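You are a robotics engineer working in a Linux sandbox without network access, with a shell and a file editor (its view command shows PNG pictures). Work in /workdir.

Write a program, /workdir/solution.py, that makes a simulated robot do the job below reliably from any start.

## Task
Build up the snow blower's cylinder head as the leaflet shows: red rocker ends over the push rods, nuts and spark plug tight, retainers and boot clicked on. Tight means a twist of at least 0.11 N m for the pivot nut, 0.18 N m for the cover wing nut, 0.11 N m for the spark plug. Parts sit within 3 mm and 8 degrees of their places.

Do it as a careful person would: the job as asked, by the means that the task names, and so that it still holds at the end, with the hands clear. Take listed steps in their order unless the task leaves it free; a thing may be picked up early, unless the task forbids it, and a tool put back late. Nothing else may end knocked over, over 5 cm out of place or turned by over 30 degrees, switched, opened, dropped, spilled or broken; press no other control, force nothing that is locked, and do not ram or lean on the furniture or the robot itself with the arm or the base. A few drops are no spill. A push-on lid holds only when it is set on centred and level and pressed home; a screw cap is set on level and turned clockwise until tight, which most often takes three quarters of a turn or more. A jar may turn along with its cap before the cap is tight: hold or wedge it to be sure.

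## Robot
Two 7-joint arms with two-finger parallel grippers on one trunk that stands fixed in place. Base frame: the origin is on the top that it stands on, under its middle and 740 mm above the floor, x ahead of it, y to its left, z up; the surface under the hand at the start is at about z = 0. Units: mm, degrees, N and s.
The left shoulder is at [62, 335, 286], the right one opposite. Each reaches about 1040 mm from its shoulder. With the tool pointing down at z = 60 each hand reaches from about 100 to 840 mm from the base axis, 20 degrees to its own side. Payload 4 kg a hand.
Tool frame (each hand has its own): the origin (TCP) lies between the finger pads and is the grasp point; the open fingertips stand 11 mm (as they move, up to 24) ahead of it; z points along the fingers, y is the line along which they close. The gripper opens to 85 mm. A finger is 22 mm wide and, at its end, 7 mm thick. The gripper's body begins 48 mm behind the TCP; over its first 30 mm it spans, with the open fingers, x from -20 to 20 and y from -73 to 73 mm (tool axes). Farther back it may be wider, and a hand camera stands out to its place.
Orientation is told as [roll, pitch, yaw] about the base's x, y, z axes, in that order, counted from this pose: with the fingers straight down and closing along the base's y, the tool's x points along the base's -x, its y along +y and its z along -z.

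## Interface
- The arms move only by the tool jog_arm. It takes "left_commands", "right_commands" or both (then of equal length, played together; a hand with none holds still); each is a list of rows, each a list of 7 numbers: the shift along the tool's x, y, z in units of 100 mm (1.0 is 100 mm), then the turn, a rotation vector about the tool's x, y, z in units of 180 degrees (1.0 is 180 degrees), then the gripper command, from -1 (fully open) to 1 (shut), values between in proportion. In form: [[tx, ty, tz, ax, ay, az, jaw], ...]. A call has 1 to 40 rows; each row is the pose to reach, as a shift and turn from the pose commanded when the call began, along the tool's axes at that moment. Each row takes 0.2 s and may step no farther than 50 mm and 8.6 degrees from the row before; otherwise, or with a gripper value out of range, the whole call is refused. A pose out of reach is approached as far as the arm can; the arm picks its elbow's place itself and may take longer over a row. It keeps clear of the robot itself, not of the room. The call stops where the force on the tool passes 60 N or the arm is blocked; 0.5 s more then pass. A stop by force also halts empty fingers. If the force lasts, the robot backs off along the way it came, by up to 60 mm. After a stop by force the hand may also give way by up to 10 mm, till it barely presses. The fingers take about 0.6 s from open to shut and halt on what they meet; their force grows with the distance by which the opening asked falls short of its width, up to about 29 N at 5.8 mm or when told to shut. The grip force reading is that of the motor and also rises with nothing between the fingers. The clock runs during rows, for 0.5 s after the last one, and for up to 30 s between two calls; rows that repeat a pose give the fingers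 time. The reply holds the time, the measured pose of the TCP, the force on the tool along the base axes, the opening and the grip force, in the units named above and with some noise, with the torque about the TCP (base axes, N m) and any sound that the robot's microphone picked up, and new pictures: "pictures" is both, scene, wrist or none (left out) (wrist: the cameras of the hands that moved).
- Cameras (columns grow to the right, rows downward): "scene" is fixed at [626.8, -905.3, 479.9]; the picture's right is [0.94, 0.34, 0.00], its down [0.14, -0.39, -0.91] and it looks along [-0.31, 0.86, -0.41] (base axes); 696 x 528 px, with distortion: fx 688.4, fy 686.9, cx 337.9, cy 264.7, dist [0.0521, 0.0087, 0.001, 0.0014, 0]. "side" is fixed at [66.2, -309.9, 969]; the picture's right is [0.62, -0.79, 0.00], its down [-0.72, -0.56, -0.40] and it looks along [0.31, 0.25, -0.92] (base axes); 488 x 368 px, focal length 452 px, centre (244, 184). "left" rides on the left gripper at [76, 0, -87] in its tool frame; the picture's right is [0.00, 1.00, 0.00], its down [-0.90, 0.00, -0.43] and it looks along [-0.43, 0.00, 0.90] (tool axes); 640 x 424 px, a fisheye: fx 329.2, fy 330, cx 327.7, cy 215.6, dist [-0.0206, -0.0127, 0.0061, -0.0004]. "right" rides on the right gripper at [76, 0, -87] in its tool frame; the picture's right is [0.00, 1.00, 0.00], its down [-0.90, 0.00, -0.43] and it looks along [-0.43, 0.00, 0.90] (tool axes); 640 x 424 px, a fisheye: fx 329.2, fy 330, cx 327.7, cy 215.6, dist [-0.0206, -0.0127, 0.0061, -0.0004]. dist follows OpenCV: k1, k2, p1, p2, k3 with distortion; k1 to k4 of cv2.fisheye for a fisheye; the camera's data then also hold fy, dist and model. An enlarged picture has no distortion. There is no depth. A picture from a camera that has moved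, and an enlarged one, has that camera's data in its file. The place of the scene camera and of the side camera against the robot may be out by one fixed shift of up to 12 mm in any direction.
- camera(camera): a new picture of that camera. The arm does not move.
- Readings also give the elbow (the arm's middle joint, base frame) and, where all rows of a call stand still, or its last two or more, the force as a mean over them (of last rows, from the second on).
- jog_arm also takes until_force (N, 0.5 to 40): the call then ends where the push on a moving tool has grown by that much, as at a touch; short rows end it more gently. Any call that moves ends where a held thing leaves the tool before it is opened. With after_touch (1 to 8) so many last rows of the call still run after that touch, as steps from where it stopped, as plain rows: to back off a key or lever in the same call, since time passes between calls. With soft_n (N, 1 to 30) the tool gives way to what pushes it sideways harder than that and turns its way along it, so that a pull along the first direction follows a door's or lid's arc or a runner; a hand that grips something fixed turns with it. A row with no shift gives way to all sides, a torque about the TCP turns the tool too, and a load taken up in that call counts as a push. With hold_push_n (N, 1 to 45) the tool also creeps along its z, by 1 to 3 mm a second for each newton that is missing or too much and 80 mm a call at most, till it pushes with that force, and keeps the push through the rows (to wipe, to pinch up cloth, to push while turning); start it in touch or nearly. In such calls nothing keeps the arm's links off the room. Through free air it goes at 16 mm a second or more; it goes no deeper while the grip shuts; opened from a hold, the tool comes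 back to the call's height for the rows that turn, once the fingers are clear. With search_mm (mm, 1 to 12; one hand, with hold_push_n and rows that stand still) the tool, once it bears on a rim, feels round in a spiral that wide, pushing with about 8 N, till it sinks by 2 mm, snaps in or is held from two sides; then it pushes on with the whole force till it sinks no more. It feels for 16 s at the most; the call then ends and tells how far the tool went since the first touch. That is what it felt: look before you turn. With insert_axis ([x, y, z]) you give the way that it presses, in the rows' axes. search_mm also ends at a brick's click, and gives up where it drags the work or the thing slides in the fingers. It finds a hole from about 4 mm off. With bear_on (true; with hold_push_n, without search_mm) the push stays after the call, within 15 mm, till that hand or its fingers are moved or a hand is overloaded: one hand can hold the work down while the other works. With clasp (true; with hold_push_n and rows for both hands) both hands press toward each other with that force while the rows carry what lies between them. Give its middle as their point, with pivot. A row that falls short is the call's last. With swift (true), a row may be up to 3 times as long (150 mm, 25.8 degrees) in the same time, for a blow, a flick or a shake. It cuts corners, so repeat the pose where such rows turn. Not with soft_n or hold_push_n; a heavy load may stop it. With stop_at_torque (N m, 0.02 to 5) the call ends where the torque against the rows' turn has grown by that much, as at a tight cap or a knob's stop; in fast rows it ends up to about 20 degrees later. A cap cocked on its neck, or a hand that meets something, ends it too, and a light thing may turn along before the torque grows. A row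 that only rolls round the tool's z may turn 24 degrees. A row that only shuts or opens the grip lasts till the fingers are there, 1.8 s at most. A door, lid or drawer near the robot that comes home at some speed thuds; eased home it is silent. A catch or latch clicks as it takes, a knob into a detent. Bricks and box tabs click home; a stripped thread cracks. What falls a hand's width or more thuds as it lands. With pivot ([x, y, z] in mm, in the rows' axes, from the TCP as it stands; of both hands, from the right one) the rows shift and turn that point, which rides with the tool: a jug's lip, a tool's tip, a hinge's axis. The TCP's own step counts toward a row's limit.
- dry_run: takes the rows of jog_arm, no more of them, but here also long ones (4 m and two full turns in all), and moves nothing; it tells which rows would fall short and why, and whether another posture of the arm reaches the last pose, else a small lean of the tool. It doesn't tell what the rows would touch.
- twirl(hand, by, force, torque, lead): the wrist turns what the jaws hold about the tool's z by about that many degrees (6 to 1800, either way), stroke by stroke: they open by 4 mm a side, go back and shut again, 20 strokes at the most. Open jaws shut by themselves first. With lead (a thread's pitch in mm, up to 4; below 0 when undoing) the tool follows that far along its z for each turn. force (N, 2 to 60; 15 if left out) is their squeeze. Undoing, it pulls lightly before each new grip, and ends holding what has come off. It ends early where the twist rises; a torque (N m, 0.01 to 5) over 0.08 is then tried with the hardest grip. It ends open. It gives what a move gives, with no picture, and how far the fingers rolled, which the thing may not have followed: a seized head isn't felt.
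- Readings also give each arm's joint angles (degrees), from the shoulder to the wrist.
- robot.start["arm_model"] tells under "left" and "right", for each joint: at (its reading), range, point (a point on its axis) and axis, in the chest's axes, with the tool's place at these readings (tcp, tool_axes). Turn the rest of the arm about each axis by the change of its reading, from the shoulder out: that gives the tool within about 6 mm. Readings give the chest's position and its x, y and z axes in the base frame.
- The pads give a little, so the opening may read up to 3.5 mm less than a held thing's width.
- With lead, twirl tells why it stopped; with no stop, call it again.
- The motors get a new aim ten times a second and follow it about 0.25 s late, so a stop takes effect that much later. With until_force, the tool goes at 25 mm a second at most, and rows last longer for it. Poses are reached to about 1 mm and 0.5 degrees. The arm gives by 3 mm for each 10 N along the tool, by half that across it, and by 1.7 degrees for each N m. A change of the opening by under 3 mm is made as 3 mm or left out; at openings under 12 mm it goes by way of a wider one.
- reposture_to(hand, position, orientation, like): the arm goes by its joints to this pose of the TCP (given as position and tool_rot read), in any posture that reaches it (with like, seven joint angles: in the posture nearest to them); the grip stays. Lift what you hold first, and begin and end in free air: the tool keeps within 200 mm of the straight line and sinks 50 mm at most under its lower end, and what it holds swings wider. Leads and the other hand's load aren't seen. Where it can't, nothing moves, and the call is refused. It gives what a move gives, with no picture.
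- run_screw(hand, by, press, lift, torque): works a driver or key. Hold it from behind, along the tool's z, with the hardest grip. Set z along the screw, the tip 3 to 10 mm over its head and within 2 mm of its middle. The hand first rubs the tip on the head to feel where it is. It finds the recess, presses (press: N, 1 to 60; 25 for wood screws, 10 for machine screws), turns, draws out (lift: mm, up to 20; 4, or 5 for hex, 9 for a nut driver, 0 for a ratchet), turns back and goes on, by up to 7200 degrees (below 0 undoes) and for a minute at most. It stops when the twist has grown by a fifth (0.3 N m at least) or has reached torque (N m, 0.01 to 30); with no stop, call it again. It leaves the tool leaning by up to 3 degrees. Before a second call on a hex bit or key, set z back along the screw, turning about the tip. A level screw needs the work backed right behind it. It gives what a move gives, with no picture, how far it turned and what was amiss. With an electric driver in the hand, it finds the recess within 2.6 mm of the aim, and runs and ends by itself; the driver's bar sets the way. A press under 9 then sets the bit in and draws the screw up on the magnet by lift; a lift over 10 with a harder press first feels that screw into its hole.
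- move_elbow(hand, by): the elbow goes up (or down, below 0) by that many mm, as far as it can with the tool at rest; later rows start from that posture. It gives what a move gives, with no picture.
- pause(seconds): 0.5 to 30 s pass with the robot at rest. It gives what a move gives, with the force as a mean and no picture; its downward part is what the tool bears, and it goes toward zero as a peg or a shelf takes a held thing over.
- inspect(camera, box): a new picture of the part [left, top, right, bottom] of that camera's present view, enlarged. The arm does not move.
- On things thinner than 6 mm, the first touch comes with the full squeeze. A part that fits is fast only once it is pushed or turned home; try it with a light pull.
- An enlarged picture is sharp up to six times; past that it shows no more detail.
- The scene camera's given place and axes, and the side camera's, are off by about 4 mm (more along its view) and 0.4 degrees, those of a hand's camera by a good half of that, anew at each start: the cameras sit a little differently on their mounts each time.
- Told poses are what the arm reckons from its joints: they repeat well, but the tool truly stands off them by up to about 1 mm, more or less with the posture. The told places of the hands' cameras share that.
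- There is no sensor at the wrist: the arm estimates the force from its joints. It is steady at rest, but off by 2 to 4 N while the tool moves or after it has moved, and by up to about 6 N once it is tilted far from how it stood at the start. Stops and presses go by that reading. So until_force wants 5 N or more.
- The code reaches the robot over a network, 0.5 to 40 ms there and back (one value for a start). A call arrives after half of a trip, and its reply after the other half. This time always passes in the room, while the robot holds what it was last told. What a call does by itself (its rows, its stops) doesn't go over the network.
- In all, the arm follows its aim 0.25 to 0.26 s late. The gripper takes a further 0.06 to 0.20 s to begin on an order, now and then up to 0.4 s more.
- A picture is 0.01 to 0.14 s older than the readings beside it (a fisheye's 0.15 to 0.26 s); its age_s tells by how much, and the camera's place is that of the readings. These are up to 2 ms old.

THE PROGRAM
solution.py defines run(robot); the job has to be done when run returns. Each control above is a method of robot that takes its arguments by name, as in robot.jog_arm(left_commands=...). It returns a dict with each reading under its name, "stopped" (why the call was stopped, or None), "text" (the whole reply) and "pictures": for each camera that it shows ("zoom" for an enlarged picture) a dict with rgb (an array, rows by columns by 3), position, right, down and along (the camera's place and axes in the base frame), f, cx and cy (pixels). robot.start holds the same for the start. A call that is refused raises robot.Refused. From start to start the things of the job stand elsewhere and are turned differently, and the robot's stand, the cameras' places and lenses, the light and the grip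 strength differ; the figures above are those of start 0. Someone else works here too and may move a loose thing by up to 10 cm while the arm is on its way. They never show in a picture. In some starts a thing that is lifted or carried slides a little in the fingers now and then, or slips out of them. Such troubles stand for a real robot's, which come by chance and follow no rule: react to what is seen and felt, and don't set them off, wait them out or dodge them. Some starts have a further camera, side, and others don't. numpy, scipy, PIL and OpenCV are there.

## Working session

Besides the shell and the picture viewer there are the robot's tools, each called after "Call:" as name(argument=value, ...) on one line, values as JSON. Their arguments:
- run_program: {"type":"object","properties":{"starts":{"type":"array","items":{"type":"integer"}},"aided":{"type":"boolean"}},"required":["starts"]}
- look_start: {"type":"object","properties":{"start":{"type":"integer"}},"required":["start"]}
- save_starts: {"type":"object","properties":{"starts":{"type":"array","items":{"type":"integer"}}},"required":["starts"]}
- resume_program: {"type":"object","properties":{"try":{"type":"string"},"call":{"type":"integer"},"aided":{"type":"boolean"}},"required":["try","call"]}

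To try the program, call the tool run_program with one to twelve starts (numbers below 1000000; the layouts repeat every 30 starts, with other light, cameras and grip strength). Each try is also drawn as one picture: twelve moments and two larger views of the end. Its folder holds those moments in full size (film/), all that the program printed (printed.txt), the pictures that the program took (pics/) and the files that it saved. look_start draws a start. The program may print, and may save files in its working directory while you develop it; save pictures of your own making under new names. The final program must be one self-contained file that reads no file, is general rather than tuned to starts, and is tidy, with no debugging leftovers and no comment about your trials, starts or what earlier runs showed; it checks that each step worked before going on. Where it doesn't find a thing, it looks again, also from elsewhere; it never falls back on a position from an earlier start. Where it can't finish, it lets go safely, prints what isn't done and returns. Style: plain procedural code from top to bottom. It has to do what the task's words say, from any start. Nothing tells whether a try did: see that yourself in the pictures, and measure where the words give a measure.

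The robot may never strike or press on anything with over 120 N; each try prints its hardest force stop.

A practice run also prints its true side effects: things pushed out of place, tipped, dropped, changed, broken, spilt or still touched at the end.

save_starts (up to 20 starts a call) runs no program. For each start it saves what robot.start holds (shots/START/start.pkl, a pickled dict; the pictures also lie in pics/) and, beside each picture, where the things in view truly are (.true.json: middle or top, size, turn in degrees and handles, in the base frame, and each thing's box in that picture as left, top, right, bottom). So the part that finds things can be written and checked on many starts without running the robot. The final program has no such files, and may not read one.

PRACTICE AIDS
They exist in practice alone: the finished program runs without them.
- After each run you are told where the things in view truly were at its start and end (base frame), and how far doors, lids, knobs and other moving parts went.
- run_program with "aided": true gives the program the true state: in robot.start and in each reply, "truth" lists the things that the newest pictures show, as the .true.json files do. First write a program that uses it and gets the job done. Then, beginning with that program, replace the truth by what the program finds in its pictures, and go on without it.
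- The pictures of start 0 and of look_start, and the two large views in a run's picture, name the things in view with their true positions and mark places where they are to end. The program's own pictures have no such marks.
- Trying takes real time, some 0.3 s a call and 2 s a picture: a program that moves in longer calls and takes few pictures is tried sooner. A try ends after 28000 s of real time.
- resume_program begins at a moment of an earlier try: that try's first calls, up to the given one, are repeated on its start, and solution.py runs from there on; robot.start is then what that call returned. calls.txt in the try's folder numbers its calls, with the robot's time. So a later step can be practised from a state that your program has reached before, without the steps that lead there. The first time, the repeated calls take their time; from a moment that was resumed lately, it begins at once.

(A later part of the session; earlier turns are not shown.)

```bash
cd /workdir; cat src/55_finding.py src/57_survey.py
```

```text
# --------------------------------------------------------------------------------------
# Finding parts by their colours and silhouettes
# --------------------------------------------------------------------------------------

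WOODEN = ("small board", "large board")


def soft_step(x):
    return 0.5 + 0.5 * np.tanh(x)


def balanced(view, gain):
    """Brightness, redness and yellowness of each pixel once the camera's colour cast is taken out."""
    red, green, blue = np.log(view["smooth"] * np.float32(gain) + 3).transpose(2, 0, 1)
    return np.exp(green), 100 * (red - green), 100 * (green - blue)


def colour_maps(view):
    """How well each pixel goes with each colour of the parts, from 0 to 1."""
    if "maps" not in view:
        light, redness, yellowness = balanced(view, state["gain"][view["hand"]])
        grey = soft_step((31 - redness - yellowness) / 9)
        gold = soft_step((yellowness - 0.5 * redness - 50) / 8) * soft_step((light - 40) / 12) * soft_step((60 - redness) / 8)
        orange = soft_step((redness - 0.6 * yellowness - 19) / 4) * soft_step((light * np.exp(redness / 100) - 70) / 15)
        foreign = np.maximum(grey, np.maximum(gold, orange))
        view["maps"] = {"dark": np.maximum(grey * soft_step((125 - light) / 35), 0.7 * soft_step((24 - light) / 6)),
                        "steel": (0.5 + 0.5 * grey * np.tanh((light - 50) / 20)) * (1 - gold),
                        "white": np.sqrt(grey) * soft_step((light - 110) / 30), "gold": gold, "orange": orange,
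                        "red": orange * soft_step((redness - yellowness - 45) / 15), "grey": grey,
                        "board": np.maximum(soft_step((redness - 25) / 3) * (1 - orange), 0.5 * orange),
                        "foreign": foreign, "wood": 1 - foreign}
    return view["maps"]


def paint(canvas, points, value):
    if len(points) > 2:
        cv2.fillConvexPoly(canvas, cv2.convexHull(np.int32(np.clip(points, -3e4, 3e4) * 8 + 0.5)), value, shift=3)


def silhouette(view, solids, T, canvas=None):
    canvas = np.zeros(view["rgb"].shape[:2], np.uint8) if canvas is None else canvas
    for body in solids:
        points = apply(T, body["corners"])
        if apply(inv(view["pose"]), points)[:, 2].min() < 20:
            points = apply(T, np.linspace(body["edges"][:, 0], body["edges"][:, 1], 30).reshape(-1, 3))
            points = points[apply(inv(view["pose"]), points)[:, 2] > 20]
        paint(canvas, pixels(view, points), 1)
    return canvas


def unclaimed(view, but=()):
    """The pixels that neither the fingers nor any known thing account for."""
    canvas = silhouette(view, finger_solids(view["gap"], view["gap"]), view["tool"])
    for name, thing in things.items():
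        if name not in but and name not in WOODEN:
            silhouette(view, SHAPES[thing["kind"]]["solids"], thing["pose"], canvas)
    return 1 - cv2.dilate(canvas, np.ones((5, 5), np.uint8)).astype(np.float32)


def sampled(picture, view, points):
    return cv2.remap(picture, pixels(view, points).astype(np.float32), None, cv2.INTER_LINEAR)


def level_grid(centre, radius, step, height=0.0):
    steps = np.arange(-radius, radius + 1, float(step))
    return np.dstack([*np.meshgrid(centre[0] + steps, centre[1] + steps), np.full((len(steps),) * 2, float(height))])


def find_sites(views, masks, centre, radius, colour="foreign", heights=(5, 17)):
    """Places round the centre where something unknown lies, as (middle, half width)."""
    ground = level_grid(centre, radius, 2)
    found = np.zeros(ground.shape[:2], bool)
    for height in heights:
        seen = sum(sampled(mask, view, ground + Z * height) for view, mask in zip(views, masks))
        coloured = sum(sampled(colour_maps(view)[colour] * mask, view, ground + Z * height) for view, mask in zip(views, masks))
        found |= coloured > 0.55 * seen + 0.15
    on_leaflet = apply(inv(things["leaflet"]["pose"]), ground)
    found &= (on_leaflet[..., 1] < -6) | (np.abs(on_leaflet[..., 0]) > 240)
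    found = cv2.morphologyEx(found.astype(np.uint8), cv2.MORPH_CLOSE, np.ones((3, 3), np.uint8))
    stats = cv2.connectedComponentsWithStats(found)[2][1:]
    return [(ground[y, x] + (w - 1, h - 1, 12), float(max(w, h)))
            for x, y, w, h, area in sorted(stats, key=lambda row: -row[4]) if area >= 22 and max(w, h) < 110]


def attitudes(kind):
    """The ways in which a part of this kind may be turned."""
    ups, yaw_step, yaw_span = RESTS[kind]
    round_part = kind in ("spring", "retainer", "nut", "rod", "boot", "plug")
    return np.array([turn(Z * yaw) @ turn_between(unit(up), Z) for up in ups
                     for yaw in range(0, 1 if round_part and abs(up[2]) > 0.99 else yaw_span, yaw_step)])


def leaning(tilts, azimuths=(0,)):
    return [turn(Z * azimuth) @ turn(Y * tilt) @ Z for tilt in tilts for azimuth in (azimuths if tilt % 180 else (0,))]


RESTS = {"spring": (leaning((0, 30, 60, 90)), 20, 360), "retainer": (leaning((0, 25, 45, 65, 90)), 20, 360),
         "nut": (leaning((0, 30, 60, 90)), 20, 360), "rod": (leaning((0, 78, 90)), 6, 360),
         "boot": (leaning((0, 70, 90, 110, 180)), 12, 360), "plug": (leaning((0, 64, 77, 90, 103, 116)), 10, 360),
         "rocker": ([turn(Y * roll) @ turn(X * pitch) @ Z for roll in (0, 90, 180, 270) for pitch in (-16, 0, 16)]
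                    + leaning((35,), (0, 180)), 10, 360),
         "wing nut": (leaning((0, 25, 50, 80, 110, 145, 180), range(0, 180, 45)), 20, 360),
         "cover": (leaning((0,)), 6, 180)}


def silhouette_search(kind, site, views, masks, levels=(0, 6, 12)):
    """The poses at the site at which the part's silhouette goes best with the views, with their scores."""
    form, turns, (middle, extent) = SHAPES[kind], attitudes(kind), site
    scale = max(1.2, form["radius"] / 18)
    half, spread = int(form["radius"] / scale) + 4, max(8.0, extent - form["radius"] / 2)
    colours = sorted({body["colour"] for body in form["solids"]})
    lifts = -(form["corners"] @ turns[:, 2].T).min(axis=0)
    steps = np.arange(-spread, spread + 0.1, max(scale, spread / 14))
    grid = np.stack(np.meshgrid(steps, steps, np.array(levels, float)), axis=-1).reshape(-1, 3)
    places = middle * (1, 1, 0) + grid + lifts[:, None, None] * Z
    centre = places.mean(axis=(0, 1))
    total = np.zeros(places.shape[:2])
    for view, mask in zip(views, masks):
        sight = unit(centre - eye_of(view))
        axes = turn_between(Z, sight)[:, :2]
        distance = norm(centre - eye_of(view))

        def flattened(points):
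            return points @ axes / scale / (1 + points @ sight / distance)[..., None]

        offsets = flattened(places - centre)
        wide = int(np.abs(offsets).max()) + 1
        lattice = np.arange(-wide - half, wide + half + 1) * scale
        plane = centre + np.dstack(np.meshgrid(lattice, lattice)) @ axes.T
        crop = np.stack([sampled((2 * colour_maps(view)[colour] - 1) * mask, view, plane) for colour in colours + ["wood"]])
        patches = np.lib.stride_tricks.sliding_window_view(crop, (len(crop), 2 * half + 1, 2 * half + 1))
        templates = np.zeros((len(turns), *patches.shape[-3:]), np.float32)
        for template, R in zip(templates, turns):
            labels = np.zeros(template.shape[1:], np.uint8)
            for body in sorted(form["solids"], key=lambda body: -body["middle"] @ R.T @ sight):
                paint(labels, 0.94 * flattened(body["corners"] @ R.T) + half, 1 + colours.index(body["colour"]))
            template[:-1] = (labels == np.arange(1, len(crop))[:, None, None]) * (0.6 / np.count_nonzero(labels))
            rim = (cv2.dilate(labels, np.ones((5, 5), np.uint8)) > 0) & (labels == 0)
            template[-1] = rim * (0.4 / rim.sum())
        scores = templates.reshape(len(turns), -1) @ patches.reshape((2 * wide + 1) ** 2, -1).T
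        total += np.take_along_axis(scores, (np.round(offsets) + wide).astype(int) @ (1, 2 * wide + 1), axis=1) / len(views)
    return [(total[i].max(), pose(turns[i], places[i, total[i].argmax()])) for i in np.argsort(-total.max(axis=1))]


def silhouette_match(kind, T, views, masks):
    """How well the colours in and round the part's silhouette go with it, from -1 to 1."""
    sums, weights = np.zeros(2), np.zeros(2)
    for view, mask in zip(views, masks):
        maps = colour_maps(view)
        solids = sorted(SHAPES[kind]["solids"], key=lambda body: -norm(apply(T, body["middle"]) - eye_of(view)))
        labels = np.zeros(mask.shape, np.uint8)
        for i, body in enumerate(solids):
            paint(labels, pixels(view, apply(T, body["corners"])), i + 1)
        per_mm = view["f"] / norm(T[:3, 3] - eye_of(view))
        rim = (cv2.dilate(labels, np.ones((int(3 * per_mm) * 2 + 1,) * 2, np.uint8)) > 0) & (labels == 0)
        for part, region, colour in [(0, labels == i + 1, body["colour"]) for i, body in enumerate(solids)] + [(1, rim, "wood")]:
            sums[part] += (2 * maps[colour][region] - 1) @ mask[region] / per_mm ** 2
            weights[part] += (0.15 + 0.85 * mask[region]).sum() / per_mm ** 2
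    return float(sums / (weights + 5) @ (0.6, 0.4))


def same_attitude(kind, A, B):
    if kind in ("rocker", "wing nut", "cover"):
        twins = (B,) if kind == "rocker" else (B, B @ upright(0, 0, 0, 180))
        return min(norm(step_between(A, twin)[3:]) for twin in twins) < 24
    apart = angle(A[:3, 2], B[:3, 2])
    return (apart if kind in ("boot", "plug") else min(apart, 180 - apart)) < 24


def bulky(but=()):
    return [(SHAPES[thing["kind"]]["solids"], thing["pose"]) for name, thing in things.items()
            if name not in but and thing["kind"] in ("head", "cover", "trunk", "leaflet")]


def lowest(kind, T):
    return float(apply(T, SHAPES[kind]["corners"])[:, 2].min())


def laid_flat(kind, T):
    """The nearest pose in which the part rests flat on the bench or a board, if there is one close by."""
    up = T[2, :3]
    rests = {"rocker": (Z, X, -X), "plug": (Z,), "wing nut": (Z, -Z), "cover": (Z,)}.get(kind, (Z, -Z, unit(up * (1, 1, 0))))
    rest = max(rests, key=lambda rest: rest @ up)
    if angle(rest, up) > 16:
        return None
    flat = pose(T[:3, :3] @ turn_between(rest, up), T[:3, 3])
    level = min((0, 11.8), key=lambda level: abs(level - lowest(kind, flat)))
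    return shifted(flat, Z * (level - lowest(kind, flat))) if abs(level - lowest(kind, flat)) < 6.5 else None


def fitted(kind, T, views, masks, covers):
    """The pose refined on the edges, and how sure it is that the part lies there, from about 0 to 1."""
    form = SHAPES[kind]
    per_mm = min(view["f"] / norm(T[:3, 3] - eye_of(view)) for view in views)
    reaches = [max(3, int(mm * per_mm)) for mm in ((12, 6, 3, 2) if kind == "cover" else (4, 2, 0.8))]
    poses = [(0, refine(form, T, views, firmness_of((4, 4, 4, 12, 12, 12)), reaches, covers))]
    for flat in filter(lambda flat: flat is not None, (laid_flat(kind, T), laid_flat(kind, poses[0][1]))):
        poses.append((0.05, refine(form, flat, views, firmness_of((4, 4, 0.4, 0.1, 0.1, 12)), reaches, covers)))
    return max([(0.5 * silhouette_match(kind, T, views, masks) + 0.6 * edge_match(form, T, views, covers, max(1.0, 0.25 * per_mm))
                 + bonus + 0.05 * min(0.0, lowest(kind, T) + 1.5), T) for bonus, T in poses], key=lambda fit: fit[0])


def showing(point, views, masks, share=0.5):
    """The views in which nothing known hides the point, and their masks."""
    clear = [i for i, (view, mask) in enumerate(zip(views, masks)) if sampled(mask, view, point + PROBES[None]).mean() > share]
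    return [views[i] for i in clear], [masks[i] for i in clear]


def identify(site, kinds, views, masks, but=(), tries=4):
    """For each likely kind, the best fit at the site as (sureness, kind, pose)."""
    views, masks = showing(site[0], views, masks)
    ranked = {kind: silhouette_search(kind, site, views, masks) for kind in kinds
              if views and SHAPES[kind]["radius"] < 2.3 * site[1] + 8}
    least = max([0.1] + [poses[0][0] - 0.25 for poses in ranked.values()])
    results = []
    for kind, poses in ranked.items():
        starts = []
        for score, T in poses:
            if score > least and len(starts) < tries and not any(same_attitude(kind, T, start) for start in starts):
                starts.append(T)
        starts += [T for score, T in poses if score > least and T[2, 2] > 0.999 and not any(T is start for start in starts)][:1]
        if kind == "plug":
            starts = [T @ upright(0, 0, 0, spin) for T in starts[:2] for spin in (0, 20, 40)]
        if kind == "boot":
            starts += [T @ FLIP for T in starts]
        fits = [fitted(kind, T, views, masks, bulky(but)) for T in starts]
        if fits:
            sureness, T = max(fits, key=lambda fit: fit[0])
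            results.append((sureness, kind, T))
    return sorted(results, key=lambda result: -result[0])


# --------------------------------------------------------------------------------------
# Locating the head, the boards and the leaflet
# --------------------------------------------------------------------------------------

BENCH_COLOUR, DECK_COLOUR = np.array([177.0, 150.0, 110.6]), np.array([155.0, 155.0, 155.0])


def colour_gain(views, grid, colour):
    """The factors that give the surface under this grid its known colour."""
    seen = np.concatenate([sampled(view["smooth"], view, grid).reshape(-1, 3) for view in views])
    return colour / np.median(seen[(seen.max(axis=1) < 245) & (seen.max(axis=1) > 5)], axis=0)


def find_rectangle(views, colour, size, grid, allowed, yaws=range(0, 180, 3)):
    """The pose on the grid at which a rectangle of this colour stands out best from what is round it."""
    masks = [unclaimed(view, [name for name in things if things[name]["kind"] not in ("trunk", "arm base")]) for view in views]
    seen = sum(sampled(mask, view, grid) for view, mask in zip(views, masks))
    picture = sum(sampled((2 * colour_maps(view)[colour] - 1) * mask, view, grid) for view, mask in zip(views, masks))
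    picture /= np.maximum(seen, 1)
    step = grid[0, 1, 0] - grid[0, 0, 0]
    offsets = level_grid((0, 0), step * int((norm(size) / 2 + 25) / step), step)
    best = (-np.inf, None)
    for yaw in yaws:
        beyond = (np.abs(offsets @ turn(Z * yaw))[..., :2] - np.array(size) / 2).max(axis=2)
        within, round_it = (beyond < 0) & (beyond > -35), (beyond > 0) & (beyond < 18)
        kernel = np.float32(within / within.sum() - round_it / round_it.sum())
        scores = np.where(allowed, cv2.filter2D(picture, -1, kernel, borderType=cv2.BORDER_CONSTANT), -np.inf)
        if scores.max() > best[0]:
            best = (scores.max(), upright(*grid.reshape(-1, 3)[scores.argmax(), :2], 0, yaw))
    return best[1]


def fit_level(kind, starts, views, covers=(), reaches=(14, 8, 4, 3)):
    """The best fit of a thing that stands on the bench, from these starting poses, as (edge match, pose)."""
    poses = [levelled(refine(SHAPES[kind], T, views, firmness_of((12, 12, 0.03, 0.01, 0.01, 6)), reaches, covers))
             for T in starts]
    return max([(edge_match(SHAPES[kind], T, views, covers), T) for T in poses], key=lambda fit: fit[0])


def head_guesses(views, colour, centre, radius):
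    grid = level_grid(centre, radius + 130, 4, DECK)
    T = find_rectangle(views, colour, (168, 118), grid, np.linalg.norm(grid[..., :2] - centre[:2], axis=2) < radius)
    return [T, T @ upright(0, 0, 0, 180)]


def find_head(views, centre, radius):
    return fit_level("head", head_guesses(views, "grey", centre, radius), views)


def find_furnishings(views):
    """Locates the head, the boards to its left and right and the leaflet behind them. Tells whether all were seen."""
    state["gain"] = {views[0]["hand"]: colour_gain(views, level_grid((330, -120), 230, 8), BENCH_COLOUR)}
    head_match, head = find_head(views, np.array([330.0, -170.0, 0]), 330)
    grid = level_grid(head[:3, 3], 540, 4, 12)
    away = grid - head[:3, 3]
    beside = (np.linalg.norm(away, axis=2) > 150) & (np.linalg.norm(away, axis=2) < 390)
    boards = [find_rectangle(views, "board", size, grid, beside & (side * away @ unit([-0.4, 1, 0]) > 110))
              for size, side in (((200, 170), 1), ((220, 170), -1))]
    row = np.degrees(np.arctan2(*(boards[1] - boards[0])[1::-1, 3]))
    matches = [head_match]
    for name, T in zip(WOODEN, boards):
        match, T = fit_level(name, [T @ upright(0, 0, 0, 90 * round(wrap(row - yaw_of(T)) / 90))], views,
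                             [(SHAPES["head"]["solids"], head)])
        things[name] = {"kind": name, "pose": T}
        matches.append(match)
    things["head"] = {"kind": "head", "pose": head}
    state["bench"] = bench = upright(*things["small board"]["pose"][:2, 3], 0, yaw_of(things["small board"]["pose"]))
    grid = level_grid(apply(bench, (380, 190, 0)), 400, 4)
    T = find_rectangle(views, "foreign", (430, 40), grid, np.abs(apply(inv(bench), grid)[..., :2] - (380, 175)).max(axis=2) < 70,
                       yaw_of(bench) + np.arange(-20, 21, 2))
    match, T = fit_level("leaflet", [T @ pose(None, (x, -20, 0)) for x in (-20, 0, 20)], views)
    things["leaflet"] = {"kind": "leaflet", "pose": T}
    log("furnishings", np.round(matches + [match], 2))
    return min(matches) > 0.2


def move_head(T):
    for thing in things.values():
        if "seat" in thing:
            thing["pose"] = T @ inv(things["head"]["pose"]) @ thing["pose"]
    things["head"]["pose"] = T


def on_head(T):
    return inv(things["head"]["pose"]) @ T


def fit_head(guesses, views, covers=()):
    """The best fit of the head near these guesses, as (edge match, pose). The parts on it hide some of it."""
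    fitted_parts = [(SHAPES[thing["kind"]]["solids"], on_head(thing["pose"])) for thing in things.values() if "seat" in thing]
    starts = [shifted(T, (x, y, 0)) for T in guesses for x in (0, -8, 8) for y in (0, -8, 8)]
    return max([fit_level("head", [T], views, [*covers, *[(solids, T @ P) for solids, P in fitted_parts]], (16, 12, 6, 3))
                for T in starts], key=lambda fit: fit[0])


def find_head_again(hand):
    """Looks for the head round where it stood: from several sides, or from where the hand is if that holds a part."""
    head = things["head"]["pose"]
    target = head[:3, 3] + 50 * Z
    views = [snap(hand, target, 220)] if state["held"][hand] else look_at(hand, target, 220, 400, 3, list(things))
    if views:
        match, T = fit_head([head, *head_guesses(views, "foreign", head[:3, 3], 130)], views)
        log("head again", round(match, 2), step_between(head, T), fit=("head", T, views, ()))
        if match > 0.25:
            move_head(T)
            state["lost"].pop("head", None)


def calibrate_on_head(hand):
    """Finds the colour cast and the mounting error of this hand's camera from views of the head."""
    activate(hand)
    state["gain"].setdefault(hand, state["gain"]["right"])
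    for _ in range(3):
        middle = things["head"]["pose"][:3, 3]
        views = look_at(hand, middle + 60 * Z, 115, 280, 4, ["head"])
        if not views:
            return
        before, state["gain"][hand] = state["gain"][hand], colour_gain(views, level_grid(middle, 45, 3, DECK), DECK_COLOUR)
        match, T = find_head(views, middle, 110)
        if match > 0.25 and norm(T[:3, 3] - middle) < 30:
            T = calibrate(hand, T, views)
            log("calibrated", hand, len(views), round(match, 2), state["mount"][hand], step_between(things["head"]["pose"], T), fit=("head", T, [aligned(view) for view in views], ()))
            return move_head(T)
        state["gain"][hand] = before
        find_head_again(hand)
    raise Trouble("the cylinder head was not found again from close by")


def survey_bench():
    """Finds the furnishings from high over the bench and sets up both hand cameras."""
    for x, aside, z in ((330, 0, 490), (280, 70, 520), (370, 120, 500)):
        lookout = pose(turn(Z * 215) @ turn(Y * -6) @ DOWN, (x, min(-250, tool_pose("left")[1, 3] - 300) - aside, z))
        follow("right", sweep("right", tool_pose("right"), lookout) + [lookout] * 2)
        if find_furnishings([snap("right", np.array([*p, 0.0]), 420) for p in ((230, 50), (380, -190), (500, -420))]):
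            break
    else:
        raise Trouble("the cylinder head and the parts boards were not found")
    park("right")
    behind = apply(inv(state["bench"]), tool_pose("left")[:3, 3])[1]
    glide("left", shifted(tool_pose("left"), -state["bench"][:3, 1] * max(0, behind - 120)))
    for hand in HANDS:
        calibrate_on_head(hand)


# --------------------------------------------------------------------------------------
# Keeping track of the loose parts
# --------------------------------------------------------------------------------------

COUNTS = {"spring": 2, "retainer": 2, "rod": 2, "rocker": 2, "nut": 2, "plug": 1, "cover": 1, "wing nut": 1, "boot": 1}
SURE = 0.58     # from this sureness on, a fit is taken to be a part


def loose_parts(kinds=tuple(COUNTS)):
    return [name for name, thing in things.items() if thing["kind"] in kinds and "seat" not in thing]


def missing_kinds():
    kinds = [thing["kind"] for thing in things.values()]
    return [kind for kind in COUNTS if kinds.count(kind) < COUNTS[kind]]


def add_part(kind, T):
    """Notes a part that was missing, unless it would lie in another one."""
    if kind not in missing_kinds() or any(norm(things[name]["pose"][:3, 3] - T[:3, 3]) < 9 for name in loose_parts()):
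        return False
    name = next(name for name in (kind + " 1", kind + " 2") if name not in things)
    things[name] = {"kind": kind, "pose": T @ FLIP if kind == "retainer" and T[2, 2] < 0 else T, "failed": []}
    if kind not in missing_kinds():
        state["lost"].pop(kind, None)
    log("found", name, T[:3, 3], T[:3, 2])
    return True


def forget(name, last_seen):
    log("forget", name, last_seen)
    state["lost"][things.pop(name)["kind"]] = last_seen * (1, 1, 0)


def forget_vanished(views):
    for name in loose_parts():
        kind, T = things[name]["kind"], things[name]["pose"]
        clear, masks = showing(T[:3, 3], views, [unclaimed(view, [name]) for view in views], 0.99)
        if clear and kind != "rod" and fitted(kind, T, clear, masks, bulky([name]))[0] < 0.42:
            forget(name, T[:3, 3])


def note_rods_in_holders(views):
    for x in (-80, 80) if "rod" in missing_kinds() else ():
        T = things["small board"]["pose"] @ pose(None, (x, 60, 45))
        covers = bulky() + [(SHAPES["small board"]["solids"], things["small board"]["pose"])]
        T = refine(SHAPES["rod"], T, views, firmness_of((1.5, 1.5, 0.4, 1, 1, 1)), (5, 3), covers)
        log("rod in holder", round(edge_match(SHAPES["rod"], T, views, covers), 2))
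        if edge_match(SHAPES["rod"], T, views, covers) > 0.35:
            add_part("rod", T)


def note_parts(views, centre, radius):
    """Brings what is known about the loose parts round the centre up to date."""
    forget_vanished(views)
    note_rods_in_holders(views)
    masks = [unclaimed(view) for view in views]
    for middle, extent in find_sites(views, masks, centre, radius + 40, "orange", (45,)) if "cover" in missing_kinds() else ():
        for sureness, kind, T in identify((middle + 30 * Z, extent), ["cover"], views, masks):
            if sureness > SURE - 0.08:
                add_part(kind, T)
    tried = []
    while True:
        masks = [unclaimed(view) for view in views]
        fits = []
        for site in find_sites(views, masks, centre, radius):
            if site[1] < 70 and not any(norm(site[0] - middle) < 2.5 and abs(site[1] - extent) < 2.5 for middle, extent in tried):
                kinds = [kind for kind in missing_kinds() if kind != "cover"]
                found = [(sureness + 0.25 * min(1, SHAPES[kind]["radius"] / site[1]), kind, T)
                         for sureness, kind, T in identify(site, kinds, views, masks, tries=2) if sureness > SURE]
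                log("site", site[0][:2], site[1], [(round(fit[0], 2), fit[1]) for fit in found])
                if found:
                    fits.append(max(found, key=lambda fit: fit[0]))
                else:
                    tried.append(site)
        if not [add_part(kind, T) for _, kind, T in sorted(fits, key=lambda fit: -fit[0])].count(True):
            return


def search_round(hand, centre, radius, count=2):
    """Looks for parts round the centre, from other sides than before."""
    earlier = state.setdefault("searched from", {}).setdefault((*np.round(centre[:2] / 60), radius), [])
    views = look_at(hand, centre + 10 * Z, radius + 25, 150 + 1.5 * radius, count, loose_parts(["cover"]), earlier)
    earlier += [eye_of(view) for view in views]
    for board in WOODEN:
        if views and norm(things[board]["pose"][:3, 3] - centre) < 120:
            match, T = fit_level(board, [things[board]["pose"]], views, bulky())
            log("board", round(match, 2), step_between(things[board]["pose"], T), fit=(board, T, views, bulky()))
            if match > 0.3:
                things[board]["pose"] = T
    if views:
        note_parts(views, centre, radius)


def hand_for(point):
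    """The hand that has the best view of the point, the one at work if it will do."""
    def sides(hand):
        return sum(reach_margin(hand, rolled(hand, point + 110 * Z + 45 * turn(Z * yaw) @ X, -Z, 0)) > 6
                   for yaw in range(0, 360, 45))

    hand = state["hand"]
    return hand if sides(hand) >= min(6, sides(other(hand))) else other(hand)


def search_for(kinds):
    """Looks over the bench, ever wider and with both hands, until no part of these kinds is missing."""
    zones = [(things[name]["pose"][:3, 3], 190) for name in (*WOODEN, "head")]
    outskirts = [(apply(state["bench"], (x, y, 0)), 190) for x, y in ((240, -200), (520, -170), (0, -200), (650, 30),
                                                                      (-170, 30), (40, 170))]
    clues = [(state["lost"][kind], 130) for kind in kinds if kind in state["lost"]]
    for hand, places in (("right", clues + zones + clues + zones[:2]), ("left", clues + zones[::2]), ("right", outskirts + zones)):
        for centre, radius in places:
            if not set(kinds) & set(missing_kinds()):
                return
            activate(hand_for(centre) if radius < 190 else hand)
            search_round(state["hand"], centre, radius)
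```

```bash
cd /workdir; cat src/60_planning.py src/70_handling.py
```

```text
# --------------------------------------------------------------------------------------
# Planning a move: a grasp, and where the part goes with it (to its seat, or down again on the bench)
# --------------------------------------------------------------------------------------

ROUND = ("spring", "retainer", "rod", "nut", "plug", "boot")
REVERSIBLE = ("spring", "rod")

# Where the pads may bear: the closing axis (None: any across z), the width, the two ends of the
# line of contact, and whether the part can be fitted in that grip.
GRIPS = {
    "spring": [(None, 20, -10 * Z, 10 * Z, True), (Z, 22, -8 * X, 8 * X, False), (Z, 22, -8 * Y, 8 * Y, False)],
    "retainer": [(None, 22, -3.5 * Z, 3.5 * Z, True), (Z, 8, -9 * X, 9 * X, False), (Z, 8, -9 * Y, 9 * Y, False)],
    "rod": [(None, 6, 12 * Z, 31 * Z, True), (None, 6, -12 * Z, -31 * Z, True)],
    "rocker": [(X, 12, (0, 19, -2.5), (0, 35, -2.5), True), (X, 10, (0, -19, -3.5), (0, -35, -4.5), True),
               (X, 13.7, (0, -11, -1), (0, 11, -1), False), (Z, 11, (0, -11, -1), (0, 11, -1), False),
               (Y, 72, (-4.5, 0, -4.2), (4.5, 0, -4.2), False)],
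    "nut": [(None, 16.6, -6 * Z, 6 * Z, True), (Z, 13, -7 * X, 7 * X, False), (Z, 13, -7 * Y, 7 * Y, False)],
    "plug": [(None, 12, -3 * Z, 20 * Z, True), (Z, 59.6, -2.4 * X, 2.4 * X, False), (Z, 59.6, -2.4 * Y, 2.4 * Y, False)],
    "cover": [(None, 29.6, 28 * Z, 39 * Z, True)],
    "wing nut": [(Y, 16, -8.5 * Z, 0.5 * Z, True), (X, 37.4, 1 * Z, 8 * Z, True),
                 (Y, 4, (15, 0, -1), (15, 0, 8), False), (Y, 4, (-15, 0, -1), (-15, 0, 8), False)],
    "boot": [(None, 20, -8 * Z, 16 * Z, True)],
}
LEAN = {"retainer": 35, "nut": 24, "spring": 14, "rocker": 20, "wing nut": 10}   # a part rights itself from this lean
FIT_TILT = {"rod": 50}     # how far the tool may stand off the part's axis while the part is fitted
PAD_PLACES = np.array([(across, depth) for across in (0, -4, 4, -8, 8) for depth in (-6, -3, -1.5, 0, 1.5, 3, 5, 8)])
KNOWN_GRASPS = {}


def closing_axes(axis, P):
    """The directions in the part's frame along which the fingers might close."""
    if axis is not None:
        return [axis, -axis]
    level = np.cross(P[2, :3], Z)
    level = unit(level) if norm(level) > 0.15 else X
    return [turn(Z * azimuth) @ level for azimuth in range(0, 360, 15)]


def grasps(kind, P):
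    """Grasps of a part at the pose P, the firmest first. Their pose is the tool's, in the part's frame."""
    key = (kind, *P[2].round(3))
    if key not in KNOWN_GRASPS:
        KNOWN_GRASPS[key] = sorted(list_grasps(kind, P), key=lambda grasp: -grasp["merit"])
    return KNOWN_GRASPS[key]


def list_grasps(kind, P):
    found = []
    for axis, width, one_end, other_end, fits in GRIPS[kind]:
        line = np.linspace(one_end, other_end, 21)
        tips = np.array([(x, y * (width / 2 + 13), fingertip(width)) for x in (-11, 11) for y in (-1, 1)])
        for y in closing_axes(axis, P):
            if abs(y @ P[2, :3]) > 0.72:
                continue
            down = -Z if abs(y[2]) < 0.5 else unit(y * (y @ P[2, :3]) - P[2, :3])
            for swing in np.arange(-180, 180, 7.5):
                z = turn(y * swing) @ down
                tilt = angle(z, -P[2, :3])
                if tilt > 57:
                    continue
                R = np.column_stack([np.cross(y, z), y, z])
                middles = np.c_[PAD_PLACES[:, 0], 0 * PAD_PLACES[:, 0], fingertip(width) - PAD_PLACES[:, 1]]
                on_pad = middles[:, None] + (line - line[10]) @ R
                covered = ((np.abs(on_pad[..., 0]) < 10.5) & (on_pad[..., 2] < fingertip(width) - 0.8)).mean(axis=1)
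                length = covered * norm(line[-1] - line[0])
                origins = line[10] - middles @ R.T
                low = apply(P, origins)[:, 2] + (tips @ R.T @ P[2, :3]).min()
                family = (width, *line[10], *np.round(R, 2).ravel())
                for i in np.flatnonzero((length > 3.9) & (low > 0.9)):
                    merit = (min(length[i], 11) * 0.5 + 2 * covered[i] - 0.2 * abs(PAD_PLACES[i, 0]) - (tilt / 30) ** 2
                             - 4 * abs(y @ P[2, :3]) - 0.05 * abs(PAD_PLACES[i, 1] - 3))
                    found.append({"pose": pose(R, origins[i]), "width": width, "fits": fits, "merit": merit,
                                  "family": family, "off axis": angle(z, -Z)})
    return found


def access(hand, T, width, cloud, sideways=True, spare=(12, 7)):
    """How the hand gets to the pose T from above: the room there, the fingers' opening and the poses on the way down."""
    near = cloud[np.linalg.norm(cloud - T[:3, 3], axis=1) < 125]
    room, opening = max([(min(finger_clearance(T, width, opening, near), 4) + 0.1 * (opening - width), opening)
                         for opening in np.minimum(OPEN, np.add(width, spare)).tolist()])
    room -= 0.1 * (opening - width)
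    if room < 0.8 or palm_clearance(T, cloud) < 6:
        return None
    for back in (0, 50, 110) if sideways and T[2, 2] > -0.98 else (0,):
        raised = shifted(T, Z * 12)
        turn_up = shifted(raised, -T[:3, 2] * back)
        way = straight(T, raised, 6) + straight(raised, turn_up, 17)
        way += straight(turn_up, shifted(turn_up, Z * max(20, CRUISE - turn_up[2, 3])), 20)
        if all(finger_clearance(A, width, opening, cloud) > min(room - 0.3, 3) and palm_clearance(A, cloud) > 6
               and reach_margin(hand, A) > -2 for A in way):
            return {"room": room, "opening": opening,
                    "way": [shifted(turn_up, Z * max(0, 33 - back)), raised, T]}
    return None


def within_reach(hand, T):
    if reach_margin(hand, T) < 3 or arm_clearance(hand, T) < 0:
        return False
    joints = best_posture(hand, T)
    return elbow_room(hand, joints) > 65 and (joints[5] < 28 or abs(joints[6]) < 160)


def awkwardness(hand, T):
    """How near the arm comes to its limits at this pose; 0 at best."""
    heading = np.degrees(np.arctan2(*(T[:3, 3] - WRIST * T[:3, 2] - shoulder(hand))[1::-1]))
    return abs(roll_of(hand, T)) / 150 + max(0, 20 - reach_margin(hand, T)) / 12 + max(0, abs(heading) - 100) / 25


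def seat_for(hand, name, grasp, seats):
    """The best way to bring the part to one of its seats in this grasp."""
    kind = things[name]["kind"]
    flip = FLIP if kind in REVERSIBLE and grasp["pose"][2, 2] > 0 else np.eye(4)
    if not grasp["fits"] or angle((flip @ grasp["pose"])[:3, 2], -Z) > FIT_TILT.get(kind, 0) + 0.5:
        return None
    cloud = obstacles([name], seats[0][:3, 3], 260)
    options = []
    for seat in seats:
        T = seat @ flip @ grasp["pose"]
        if within_reach(hand, T) and finger_clearance(T, grasp["width"], grasp["width"] + 7, cloud) > 0.8:
            options.append((min(finger_clearance(T, grasp["width"], grasp["width"] + 12, cloud), 5)
                            - 1.6 * awkwardness(hand, T), seat @ flip, T))
    for _, seat, T in sorted(options, key=lambda option: -option[0]):
        entry = access(hand, T, grasp["width"], cloud, sideways=False)
        if entry:
            return {**entry, "pose": seat, "seated": True}
    return None


def openness(name, points):
    """For places on the bench: the height of the surface, the room round them, and how good they are for this part."""
    cloud = obstacles([name])
    level, room = np.zeros(len(points)), cKDTree(cloud[cloud[:, 2] > 14, :2]).query(points[:, :2])[0]
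    for board in WOODEN:
        size = SHAPES[board]["corners"][:, :2].max(axis=0)
        beyond = (np.abs(apply(inv(things[board]["pose"]), points)[:, :2]) - size).max(axis=1)
        level[beyond < 0] = 11.8
        room = np.minimum(room, np.where(beyond < 0, -2.2 * beyond, beyond + 5))
    low_parts = [thing["pose"][:2, 3] for other_name, thing in things.items() if other_name != name]
    room = np.minimum(room, cKDTree(low_parts).query(points[:, :2])[0] - 10)
    tall = cKDTree(cloud[cloud[:, 2] > 85, :2]).query(points[:, :2])[0]
    return level, room, np.minimum(room, 65) + np.minimum(tall, 170) / 4


def free_spots(name):
    """Open, level places on the bench or the boards where the part can be set down, the best first."""
    grid = apply(state["bench"], [(x, y, 0) for x in range(-130, 620, 20) for y in range(-190, 130, 20)])
    grid[:, 2], room, merit = openness(name, grid)
    spots = []
    for i in np.argsort(np.linalg.norm(grid - things[name]["pose"][:3, 3], axis=1) / 15 - merit):
        if room[i] > max(34, SHAPES[things[name]["kind"]]["radius"] + 8) and all(norm(grid[i] - spot) > 70 for spot in spots):
            spots.append(grid[i])
    return spots[:7]


def rests_for(kind, grasp, moves):
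    """Poses over the origin in which the part can be let go from this grasp, each with the pose it then settles in.

    Each of the moves that are to follow, bar the last, can turn the part by a quarter."""
    z = grasp["pose"][:3, 2]
    ups = [Z, -Z] if kind in REVERSIBLE or moves > 2 and kind not in ("plug", "cover") else [Z]
    if moves > 1 or kind == "rod":
        ups += {"rocker": [X, -X], "wing nut": [Y, -Y], "cover": []}.get(kind, [unit(-z * (1, 1, 0))] if abs(z[2]) < 0.99 else [])
    rests = []
    for up in ups:
        if kind == "rod" and abs(up[2]) > 0.5 or angle(up, -z) > 57 + LEAN.get(kind, 0):
            continue
        lean = min(LEAN.get(kind, 0) if abs(up[2]) > 0.5 else 10, max(0, angle(up, -z) - 30)) * (kind in LEAN)
        held, settled = [pose(turn_between(u, Z)) for u in (turn(unit(np.cross(up, -z)) * lean) @ up, up)]
        held, settled = [shifted(P, -Z * lowest(kind, P)) for P in (held, settled)]
        low = apply(held @ grasp["pose"], finger_hull(grasp["width"], grasp["width"] + 7)["corners"])[:, 2].min()
        if 1.3 - low < (5 if kind == "rocker" else 2.5 if kind in LEAN else 0.3) and angle(up, -z) - lean < 57.5:
            rests.append((shifted(held, Z * max(0, 1.3 - low)), settled))
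    return rests


def rest_for(hand, name, grasp, seats, moves, memo):
    """A way to set the part down from this grasp, so that this many more moves bring it to its seat."""
    kind, G = things[name]["kind"], grasp["pose"]
    for held, settled in rests_for(kind, grasp, moves):
        for number, (spot, cloud) in enumerate(memo["spots"]):
            places = [upright(*spot, yaw) for yaw in range(0, 360, 20)]
            places = [place for place in places if within_reach(hand, place @ held @ G)]
            for place in sorted(places, key=lambda place: awkwardness(hand, place @ held @ G)):
                P = place @ settled
                key = (number, moves, *np.round(P[:3, 2] * 2), *np.round(P[:3, 1] * 2 * (kind not in ROUND)))
                entry = memo.get(key, True) and memo["tries"] > 0 and access(hand, place @ held @ G, grasp["width"], cloud)
                if entry and key not in memo:
                    memo[key] = any(move_by(either, name, P, seats, moves, memo, 1) for either in (hand, other(hand)))
                    memo["tries"] -= not memo[key]
                if entry and memo[key]:
                    return {**entry, "pose": place @ held, "settled": P, "seated": False}
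    return None


def move_by(hand, name, P, seats, moves, memo, choices=6):
    """The first of this many moves that bring the part from the pose P to its seat."""
    kind = things[name]["kind"]
    cloud = obstacles([name], P[:3, 3])
    own = SHAPES[kind]["cloud"]
    best, tried = {"merit": -np.inf}, {}
    for grasp in grasps(kind, P):
        G, width = grasp["pose"], grasp["width"]
        if grasp["merit"] + 3.3 < best["merit"] or choices == 0:
            break
        off_axis = min(grasp["off axis"], 180 - grasp["off axis"]) if kind in REVERSIBLE else grasp["off axis"]
        if moves == 1 and (not grasp["fits"] or off_axis > FIT_TILT.get(kind, 0) + 0.5) or tried.get(grasp["family"], 0) > 3:
            continue
        if moves > 1 and not rests_for(kind, grasp, moves - 1) or among(P @ G, things[name]["failed"], 12, 20):
            continue
        if grasp["family"] not in tried:
            tried[grasp["family"]] = 0 if within_reach(hand, P @ G) and palm_clearance(P @ G, cloud) > 0 else 9
        merit = grasp["merit"] - awkwardness(hand, P @ G)
        pick = tried[grasp["family"]] < 9 and merit + 3.3 > best["merit"] and access(hand, P @ G, width, cloud)
        if not pick or hull_distance(finger_hull(pick["opening"], pick["opening"]), apply(inv(G), own)) < 1.5:
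            continue
        merit += min(pick["room"], 3.5)
        if merit <= best["merit"]:
            continue
        place = seat_for(hand, name, grasp, seats) if moves == 1 else rest_for(hand, name, grasp, seats, moves - 1, memo)
        tried[grasp["family"]] += 1
        if place:
            choices -= 1
            best = max(best, {"hand": hand, "grasp": grasp, "pick": pick, "place": place, "moves": moves,
                              "merit": merit - awkwardness(hand, place["way"][-1])}, key=lambda move: move["merit"])
    return best if "hand" in best else None


def plan_move(name, seats, hands):
    memo = {"spots": [(spot, obstacles([name], spot)) for spot in free_spots(name)]}
    for moves in (1, 2, 3, 4):
        for hand in hands:
            memo["tries"] = 25
            plan = move_by(hand, name, things[name]["pose"], seats, moves, memo)
            if plan:
                return plan
    return None


# --------------------------------------------------------------------------------------
# Planning a push, for a part that lies where no grasp will do
# --------------------------------------------------------------------------------------

PUSH_GAP = 6


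def push_ends(name):
    """The shifts along the bench that are free and take the part to a more open place, the best first."""
    T, kind = things[name]["pose"], things[name]["kind"]
    points = apply(T, SHAPES[kind]["cloud"][::3])
    bodies = [(body, inv(thing["pose"])) for other_name, thing in things.items() for body in SHAPES[thing["kind"]]["solids"]
              if other_name != name and norm(thing["pose"][:3, 3] - T[:3, 3]) < SHAPES[thing["kind"]]["radius"] + 110]
    shifts = []
    for heading in range(0, 360, 15):
        for length in range(10, 71, 10):
            shift = length * turn(Z * heading) @ X
            if any(inside(body, apply(to_body, points + shift), 2.5).any() for body, to_body in bodies):
                break
            shifts += [shift] * (length > 10)
    merit = openness(name, T[:3, 3] + np.array([0 * X, *shifts]))[2]
    return [shifts[i] for i in np.argsort(-merit[1:]) if merit[1 + i] > merit[0] + 3]


def push_start(name, R, direction, height):
    """The tool pose with the fingertips at this height just behind the part, if it stands that high."""
    points = apply(things[name]["pose"], SHAPES[things[name]["kind"]]["cloud"])
    if points[:, 2].max() < height + 4.5 or points[:, 2].min() > height:
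        return None
    hull = finger_hull(PUSH_GAP, PUSH_GAP)
    corners = hull["corners"] @ R.T
    nose = corners[corners[:, 2] < corners[:, 2].min() + 4].mean(axis=0)
    T = pose(R, (points[points[:, 2] > height + 2].mean(axis=0) - nose) * (1, 1, 0) + Z * (height - corners[:, 2].min()))
    while hull_distance(hull, apply(inv(T), points)) < 3:
        T = shifted(T, -1.5 * direction)
    return T


def plan_push(name, hands):
    """A push with the fingertips, as the hand, its way to the start and its pose at the end."""
    middle = things[name]["pose"][:3, 3]
    others, everything = obstacles([name], middle), obstacles((), middle)
    turns = [turn(Z * yaw) @ turn(Y * tilt) @ turn(Z * spin) @ DOWN for tilt in (0, 25, 45)
             for yaw in range(0, 360, 30 if tilt else 15) for spin in ((0, 90, 180, 270) if tilt else (0,))]
    stances = [(hand, R, awkwardness(hand, T) + angle(R[:, 2], -Z) / 25) for hand in hands for R in turns
               for T in [pose(R, middle - R[:, 2] * 20)] if within_reach(hand, T) and palm_clearance(T, others) > -12]
    for shift in push_ends(name):
        direction = unit(shift)
        for hand, R, _ in sorted(stances, key=lambda stance: stance[2] - 3 * min(0, stance[1][:, 2] @ direction)):
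            square = max(abs(R[:, 0] @ direction), abs(R[:, 1] @ direction), R[:, 2] @ direction + 0.3) > 0.9
            for start in [push_start(name, R, direction, height) for height in (2.5, 14.3)] if square else ():
                if start is None or not within_reach(hand, start) or among(start, things[name]["failed"], 12, 20):
                    continue
                end = shifted(start, shift + 3 * direction)
                entry = (within_reach(hand, end) and access(hand, start, PUSH_GAP, everything, spare=(0,))
                         and all(room_round(T, PUSH_GAP, 0, others) > 1.2 and palm_clearance(T, others) > 6
                                 for T in straight(start, end, 8))
                         and access(hand, end, PUSH_GAP, others, spare=(0,)))
                if entry:
                    return hand, access(hand, start, PUSH_GAP, everything, spare=(0,))["way"], end
    return None


# --------------------------------------------------------------------------------------
# Looking closely, picking up and setting down
# --------------------------------------------------------------------------------------


def fingers_in(view):
    return [(finger_solids(view["gap"], view["gap"]), view["tool"])]


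def neighbours(name):
    """The solids that may hide some of this part."""
    middle = things[name]["pose"][:3, 3]
    return [(SHAPES[thing["kind"]]["solids"], thing["pose"]) for other_name, thing in things.items()
            if other_name != name and norm(thing["pose"][:3, 3] - middle) < SHAPES[thing["kind"]]["radius"] + 120]


def close_fit(kind, starts, views, firmness, covers, reach=3.0):
    """The best fit on the edges of close views, as (edge match, pose). The first start is the likeliest."""
    per_mm = min(view["f"] / norm(starts[0][:3, 3] - eye_of(view)) for view in views)
    poses = [refine(SHAPES[kind], T, views, firmness, [int(mm * per_mm) + 2 for mm in (reach, reach / 2, 0.6)], covers)
             for T in starts]
    fits = [(edge_match(SHAPES[kind], T, views, covers, max(1.0, 0.2 * per_mm)), T) for T in poses]
    return max(fits, key=lambda fit: fit[0] + 0.08 * (fit is fits[0]))


def nut_uprightness(T, view):
    """Above 0 if the view confirms the way up of this pose of a nut, whose underside is countersunk; 0 if it can't tell."""
    facing = unit(eye_of(view) - T[:3, 3]) @ T[:3, 2]
    if abs(facing) < 0.25:
        return 0.0
    rays = np.array([turn(Z * azimuth) @ X for azimuth in np.arange(0, 360, 7.5)])
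    centres = level_grid((0, 0), 0.5, 0.125, 6.3 * np.sign(facing))[:9, :9].reshape(-1, 1, 3)
    inner, outer = [sampled(view["smooth"], view, apply(T, centres + rays * radius)).mean(axis=2) for radius in (4.2, 4.65)]
    contrast = np.median(np.abs(np.log((inner + 10) / (outer + 10))), axis=1).max()
    log("ring", round(facing, 2), round(contrast, 3))
    return facing * np.clip(0.036 - contrast, -0.02, 0.02)


def carried_way_up(before, T):
    """The pose T of a retainer with the way up that it had before. One that toppled lies on the face it fell toward."""
    up = before[:3, 2]
    if abs(up @ T[:3, 2]) < 0.35:
        up = -Z * (up[:2] @ (T - before)[:2, 3])
    return T if up @ T[:3, 2] >= 0 else T @ FLIP


def examine(name):
    """Looks at a loose part from close by and renews its pose."""
    thing = things[name]
    kind, size, middle = thing["kind"], SHAPES[thing["kind"]]["radius"], thing["pose"][:3, 3]
    views = []
    for hand in (hand_for(middle), other(hand_for(middle))):
        if len(views) < 2:
            activate(hand)
            views += look_at(hand, middle, max(35, 1.2 * size + 8), 180 + size, 2, [name], thing.setdefault("seen from", []))
    thing["seen from"] = [eye_of(view) for view in views] if thing["failed"] else []
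    masks = [unclaimed(view, [name]) for view in views]
    if views and lowest(kind, thing["pose"]) > 18:
        starts = [shifted(thing["pose"], Z * lift) for lift in (0, -4, 4)]
        match, T = close_fit(kind, starts, views, firmness_of((2, 2, 3, 5, 5, 10)), neighbours(name))
        sureness = match + 0.2
    elif views and kind == "rod":
        sureness, T = fitted(kind, thing["pose"], views, masks, neighbours(name))
    else:
        fits = identify((middle, size / 2 + 8), [kind], views, masks, [name])
        sureness, _, T = fits[0] if fits else (0, None, None)
    log("examine", name, round(sureness, 2), T is None or (T[:3, 3], T[:3, 2]), fit=T is not None and (kind, T, views, ()))
    if sureness < 0.5:
        forget(name, middle)
        raise Trouble("the %s is not where it was seen" % kind)
    for _ in range(3) if kind == "nut" else ():
        uprightness = sum(nut_uprightness(T, view) for view in views)
        T = T if uprightness >= 0 else T @ FLIP
        if abs(uprightness) > 0.004:
            break
        views += look_at(state["hand"], T[:3, 3], 35, 180 + size, 1, [name], [eye_of(view) for view in views])
        T = close_fit(kind, [T], views, firmness_of((1, 1, 0.4, 2, 2, 2)), neighbours(name), 1.5)[1]
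    thing["pose"] = carried_way_up(thing["pose"], T) if kind == "retainer" else T


def held_pose(hand):
    return tool_pose(hand) @ state["grip"]


def look_in_hand(hand):
    """Renews the held part's pose in the hand, where it may have slid or swung."""
    kind = things[state["held"][hand]]["kind"]
    if finger_gap(hand) < 2.5:
        raise Trouble("the %s slipped out of the fingers" % kind)
    view = snap(hand, held_pose(hand)[:3, 3], SHAPES[kind]["radius"] + 14)
    pads = pose(None, (0, 0, fingertip(finger_gap(hand)) - 5))
    starts = [view["tool"] @ pads @ pose(turn(Y * swing), (x, 0, z)) @ inv(pads) @ state["grip"]
              for swing in (0, -12, 12) for x, z in ((0, 0), (0, 4), (0, 8), (-4, 2), (4, 2))]
    match, T = close_fit(kind, starts, [view], firmness_of((1.5, 0.5, 1.5, 1, 4, 2), view["tool"]), fingers_in(view))
    log("in hand", round(match, 2), step_between(state["grip"], inv(view["tool"]) @ T), fit=(kind, T, [view], fingers_in(view)))
    state["grip"] = inv(view["tool"]) @ T


def withdraw(hand):
    """Lifts the hand clear of whatever is on the bench."""
    here, gap = tool_pose(hand), max(state["opening"][hand], finger_gap(hand))
    if here[2, 3] < CRUISE:
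        cloud = obstacles([state["held"][hand]], here[:3, 3])
        ways = [straight(here, back, 12) + straight(back, shifted(back, Z * max(1, CRUISE - back[2, 3])), 20)
                for back in (shifted(here, 12 * Z - here[:3, 2] * length) for length in (0, 50, 110))]
        follow(hand, max(ways, key=lambda way: min(min(finger_clearance(T, gap, gap, cloud), palm_clearance(T, cloud), 1)
                                                   for T in way[1:])))


def pick_up(name, plan):
    hand, thing, grasp = plan["hand"], things[name], plan["grasp"]
    kind, planned = thing["kind"], thing["pose"]
    activate(hand)
    thing["failed"].append(plan["pick"]["way"][-1])
    travel(hand, plan["pick"]["way"][0], opening=plan["pick"]["opening"])
    view = snap(hand, planned[:3, 3], SHAPES[kind]["radius"] + 12)
    covers = fingers_in(view) + neighbours(name)
    match, T = close_fit(kind, [planned], [view], firmness_of((1.5, 1.5, 0.4, 0.5, 0.5, 1)), covers, 2)
    log("standoff", round(match, 2), step_between(planned, T), fit=(kind, T, [view], covers))
    if match < 0.2:
        raise Trouble("the %s is not seen under the hand" % kind)
    thing["pose"] = T
    top, raised, goal = [shifted(A, T[:3, 3] - planned[:3, 3]) for A in plan["pick"]["way"]]
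    glide(hand, raised, 15)
    glide(hand, goal, 6, 1, until_force=9)
    if norm(tool_pose(hand)[:3, 3] - goal[:3, 3]) < 2.5:
        state["grip"] = inv(tool_pose(hand)) @ T
        state["grip"][1, 3] *= kind not in ROUND
        set_opening(hand, 0)
        log("gap", finger_gap(hand), grasp["width"])
        if -(9 if kind == "boot" else 4) < finger_gap(hand) - grasp["width"] < 2:
            state["held"][hand] = name
        if not state["held"][hand] or not glide(hand, raised, 6, until_force=16) and finger_gap(hand) > 2.5:
            state["held"][hand] = None
            set_opening(hand, plan["pick"]["opening"])
    if state["held"][hand]:
        thing["failed"] = []
    if not follow(hand, straight(tool_pose(hand), raised, 6) + straight(raised, top, 15)) or not state["held"][hand]:
        raise Trouble("the %s was not picked up" % kind)


def push(name, hand, way, end):
    """Slides the part along the bench with the fingertips."""
    top, raised, start = way
    activate(hand)
    things[name]["failed"].append(start)
    travel(hand, top, opening=PUSH_GAP)
    glide(hand, raised, 15, 2)
    if not glide(hand, start, 6, 1, until_force=9):
        raise Trouble("the fingers did not get down behind the %s" % things[name]["kind"])
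    glide(hand, end, 5, 1, until_force=10)
    direction = unit((end - start)[:3, 3])
    pushed = (tool_pose(hand) - start)[:3, 3] @ direction - 3
    things[name]["pose"] = shifted(things[name]["pose"], direction * max(0, pushed))
    glide(hand, shifted(tool_pose(hand), -5 * direction), 5)
    withdraw(hand)


def hang(hand):
    """How far the held part may reach below the fingers."""
    form = SHAPES[things[state["held"][hand]]["kind"]]
    return float(max(0, np.linalg.norm(apply(state["grip"], form["corners"]), axis=1).max() - 15))


def rise(hand, by):
    here = tool_pose(hand)
    clear = shifted(here, Z * min(by, 12))
    return follow(hand, straight(here, clear, 6) + straight(clear, shifted(here, Z * by), 25))


def let_go(hand, opening):
    things[state["held"][hand]]["pose"] = held_pose(hand)
    set_opening(hand, opening)
    state["held"][hand] = None


def set_down(hand, place):
    name, goal = state["held"][hand], place["way"][-1]
    kind = things[name]["kind"]
    travel(hand, shifted(goal, Z * 40), hang(hand))
    look_in_hand(hand)
    lean = turn_between((goal @ state["grip"])[:3, 2], place["pose"][:3, 2])
    if 4 < norm(rotvec_of(lean)) < 30 and within_reach(hand, pose(lean @ goal[:3, :3], goal[:3, 3])):
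        goal = pose(lean @ goal[:3, :3], goal[:3, 3])
    fingers = apply(goal, finger_hull(finger_gap(hand), place["opening"])["corners"])[:, 2].min()
    goal = shifted(goal, Z * max(lowest(kind, place["pose"]) - lowest(kind, goal @ state["grip"]),
                                 lowest(kind, place["settled"]) + 1.2 - fingers))
    glide(hand, shifted(goal, Z * 6), 15)
    glide(hand, shifted(goal, -Z * 0.5), 2.5, 1, until_force=6)
    let_go(hand, place["opening"])
    things[name]["pose"] = pose(place["settled"], (*things[name]["pose"][:2, 3], place["settled"][2, 3]))
    rise(hand, 50)


def put_aside(hand):
    """Sets the held part down on an open spot, leaning as it does now."""
    name = state["held"][hand]
    for spot in free_spots(name):
        for yaw in sorted(range(-180, 180, 20), key=abs):
            T = pose(turn(Z * yaw) @ tool_pose(hand)[:3, :3])
            P = T @ state["grip"]
            fingers = apply(T, finger_hull(finger_gap(hand), finger_gap(hand) + 12)["corners"])[:, 2].min()
            T = shifted(T, spot - P[:3, 3] * (1, 1, 0) + Z * max(-lowest(things[name]["kind"], P), 1.3 - fingers))
            entry = within_reach(hand, T) and access(hand, T, finger_gap(hand) + 5, obstacles([name], spot), False)
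            if entry:
                P = T @ state["grip"]
                return set_down(hand, {**entry, "pose": P, "settled": shifted(P, Z * (spot[2] - lowest(things[name]["kind"], P)))})
    raise Trouble("there is no room to set the %s down" % things[name]["kind"])
```

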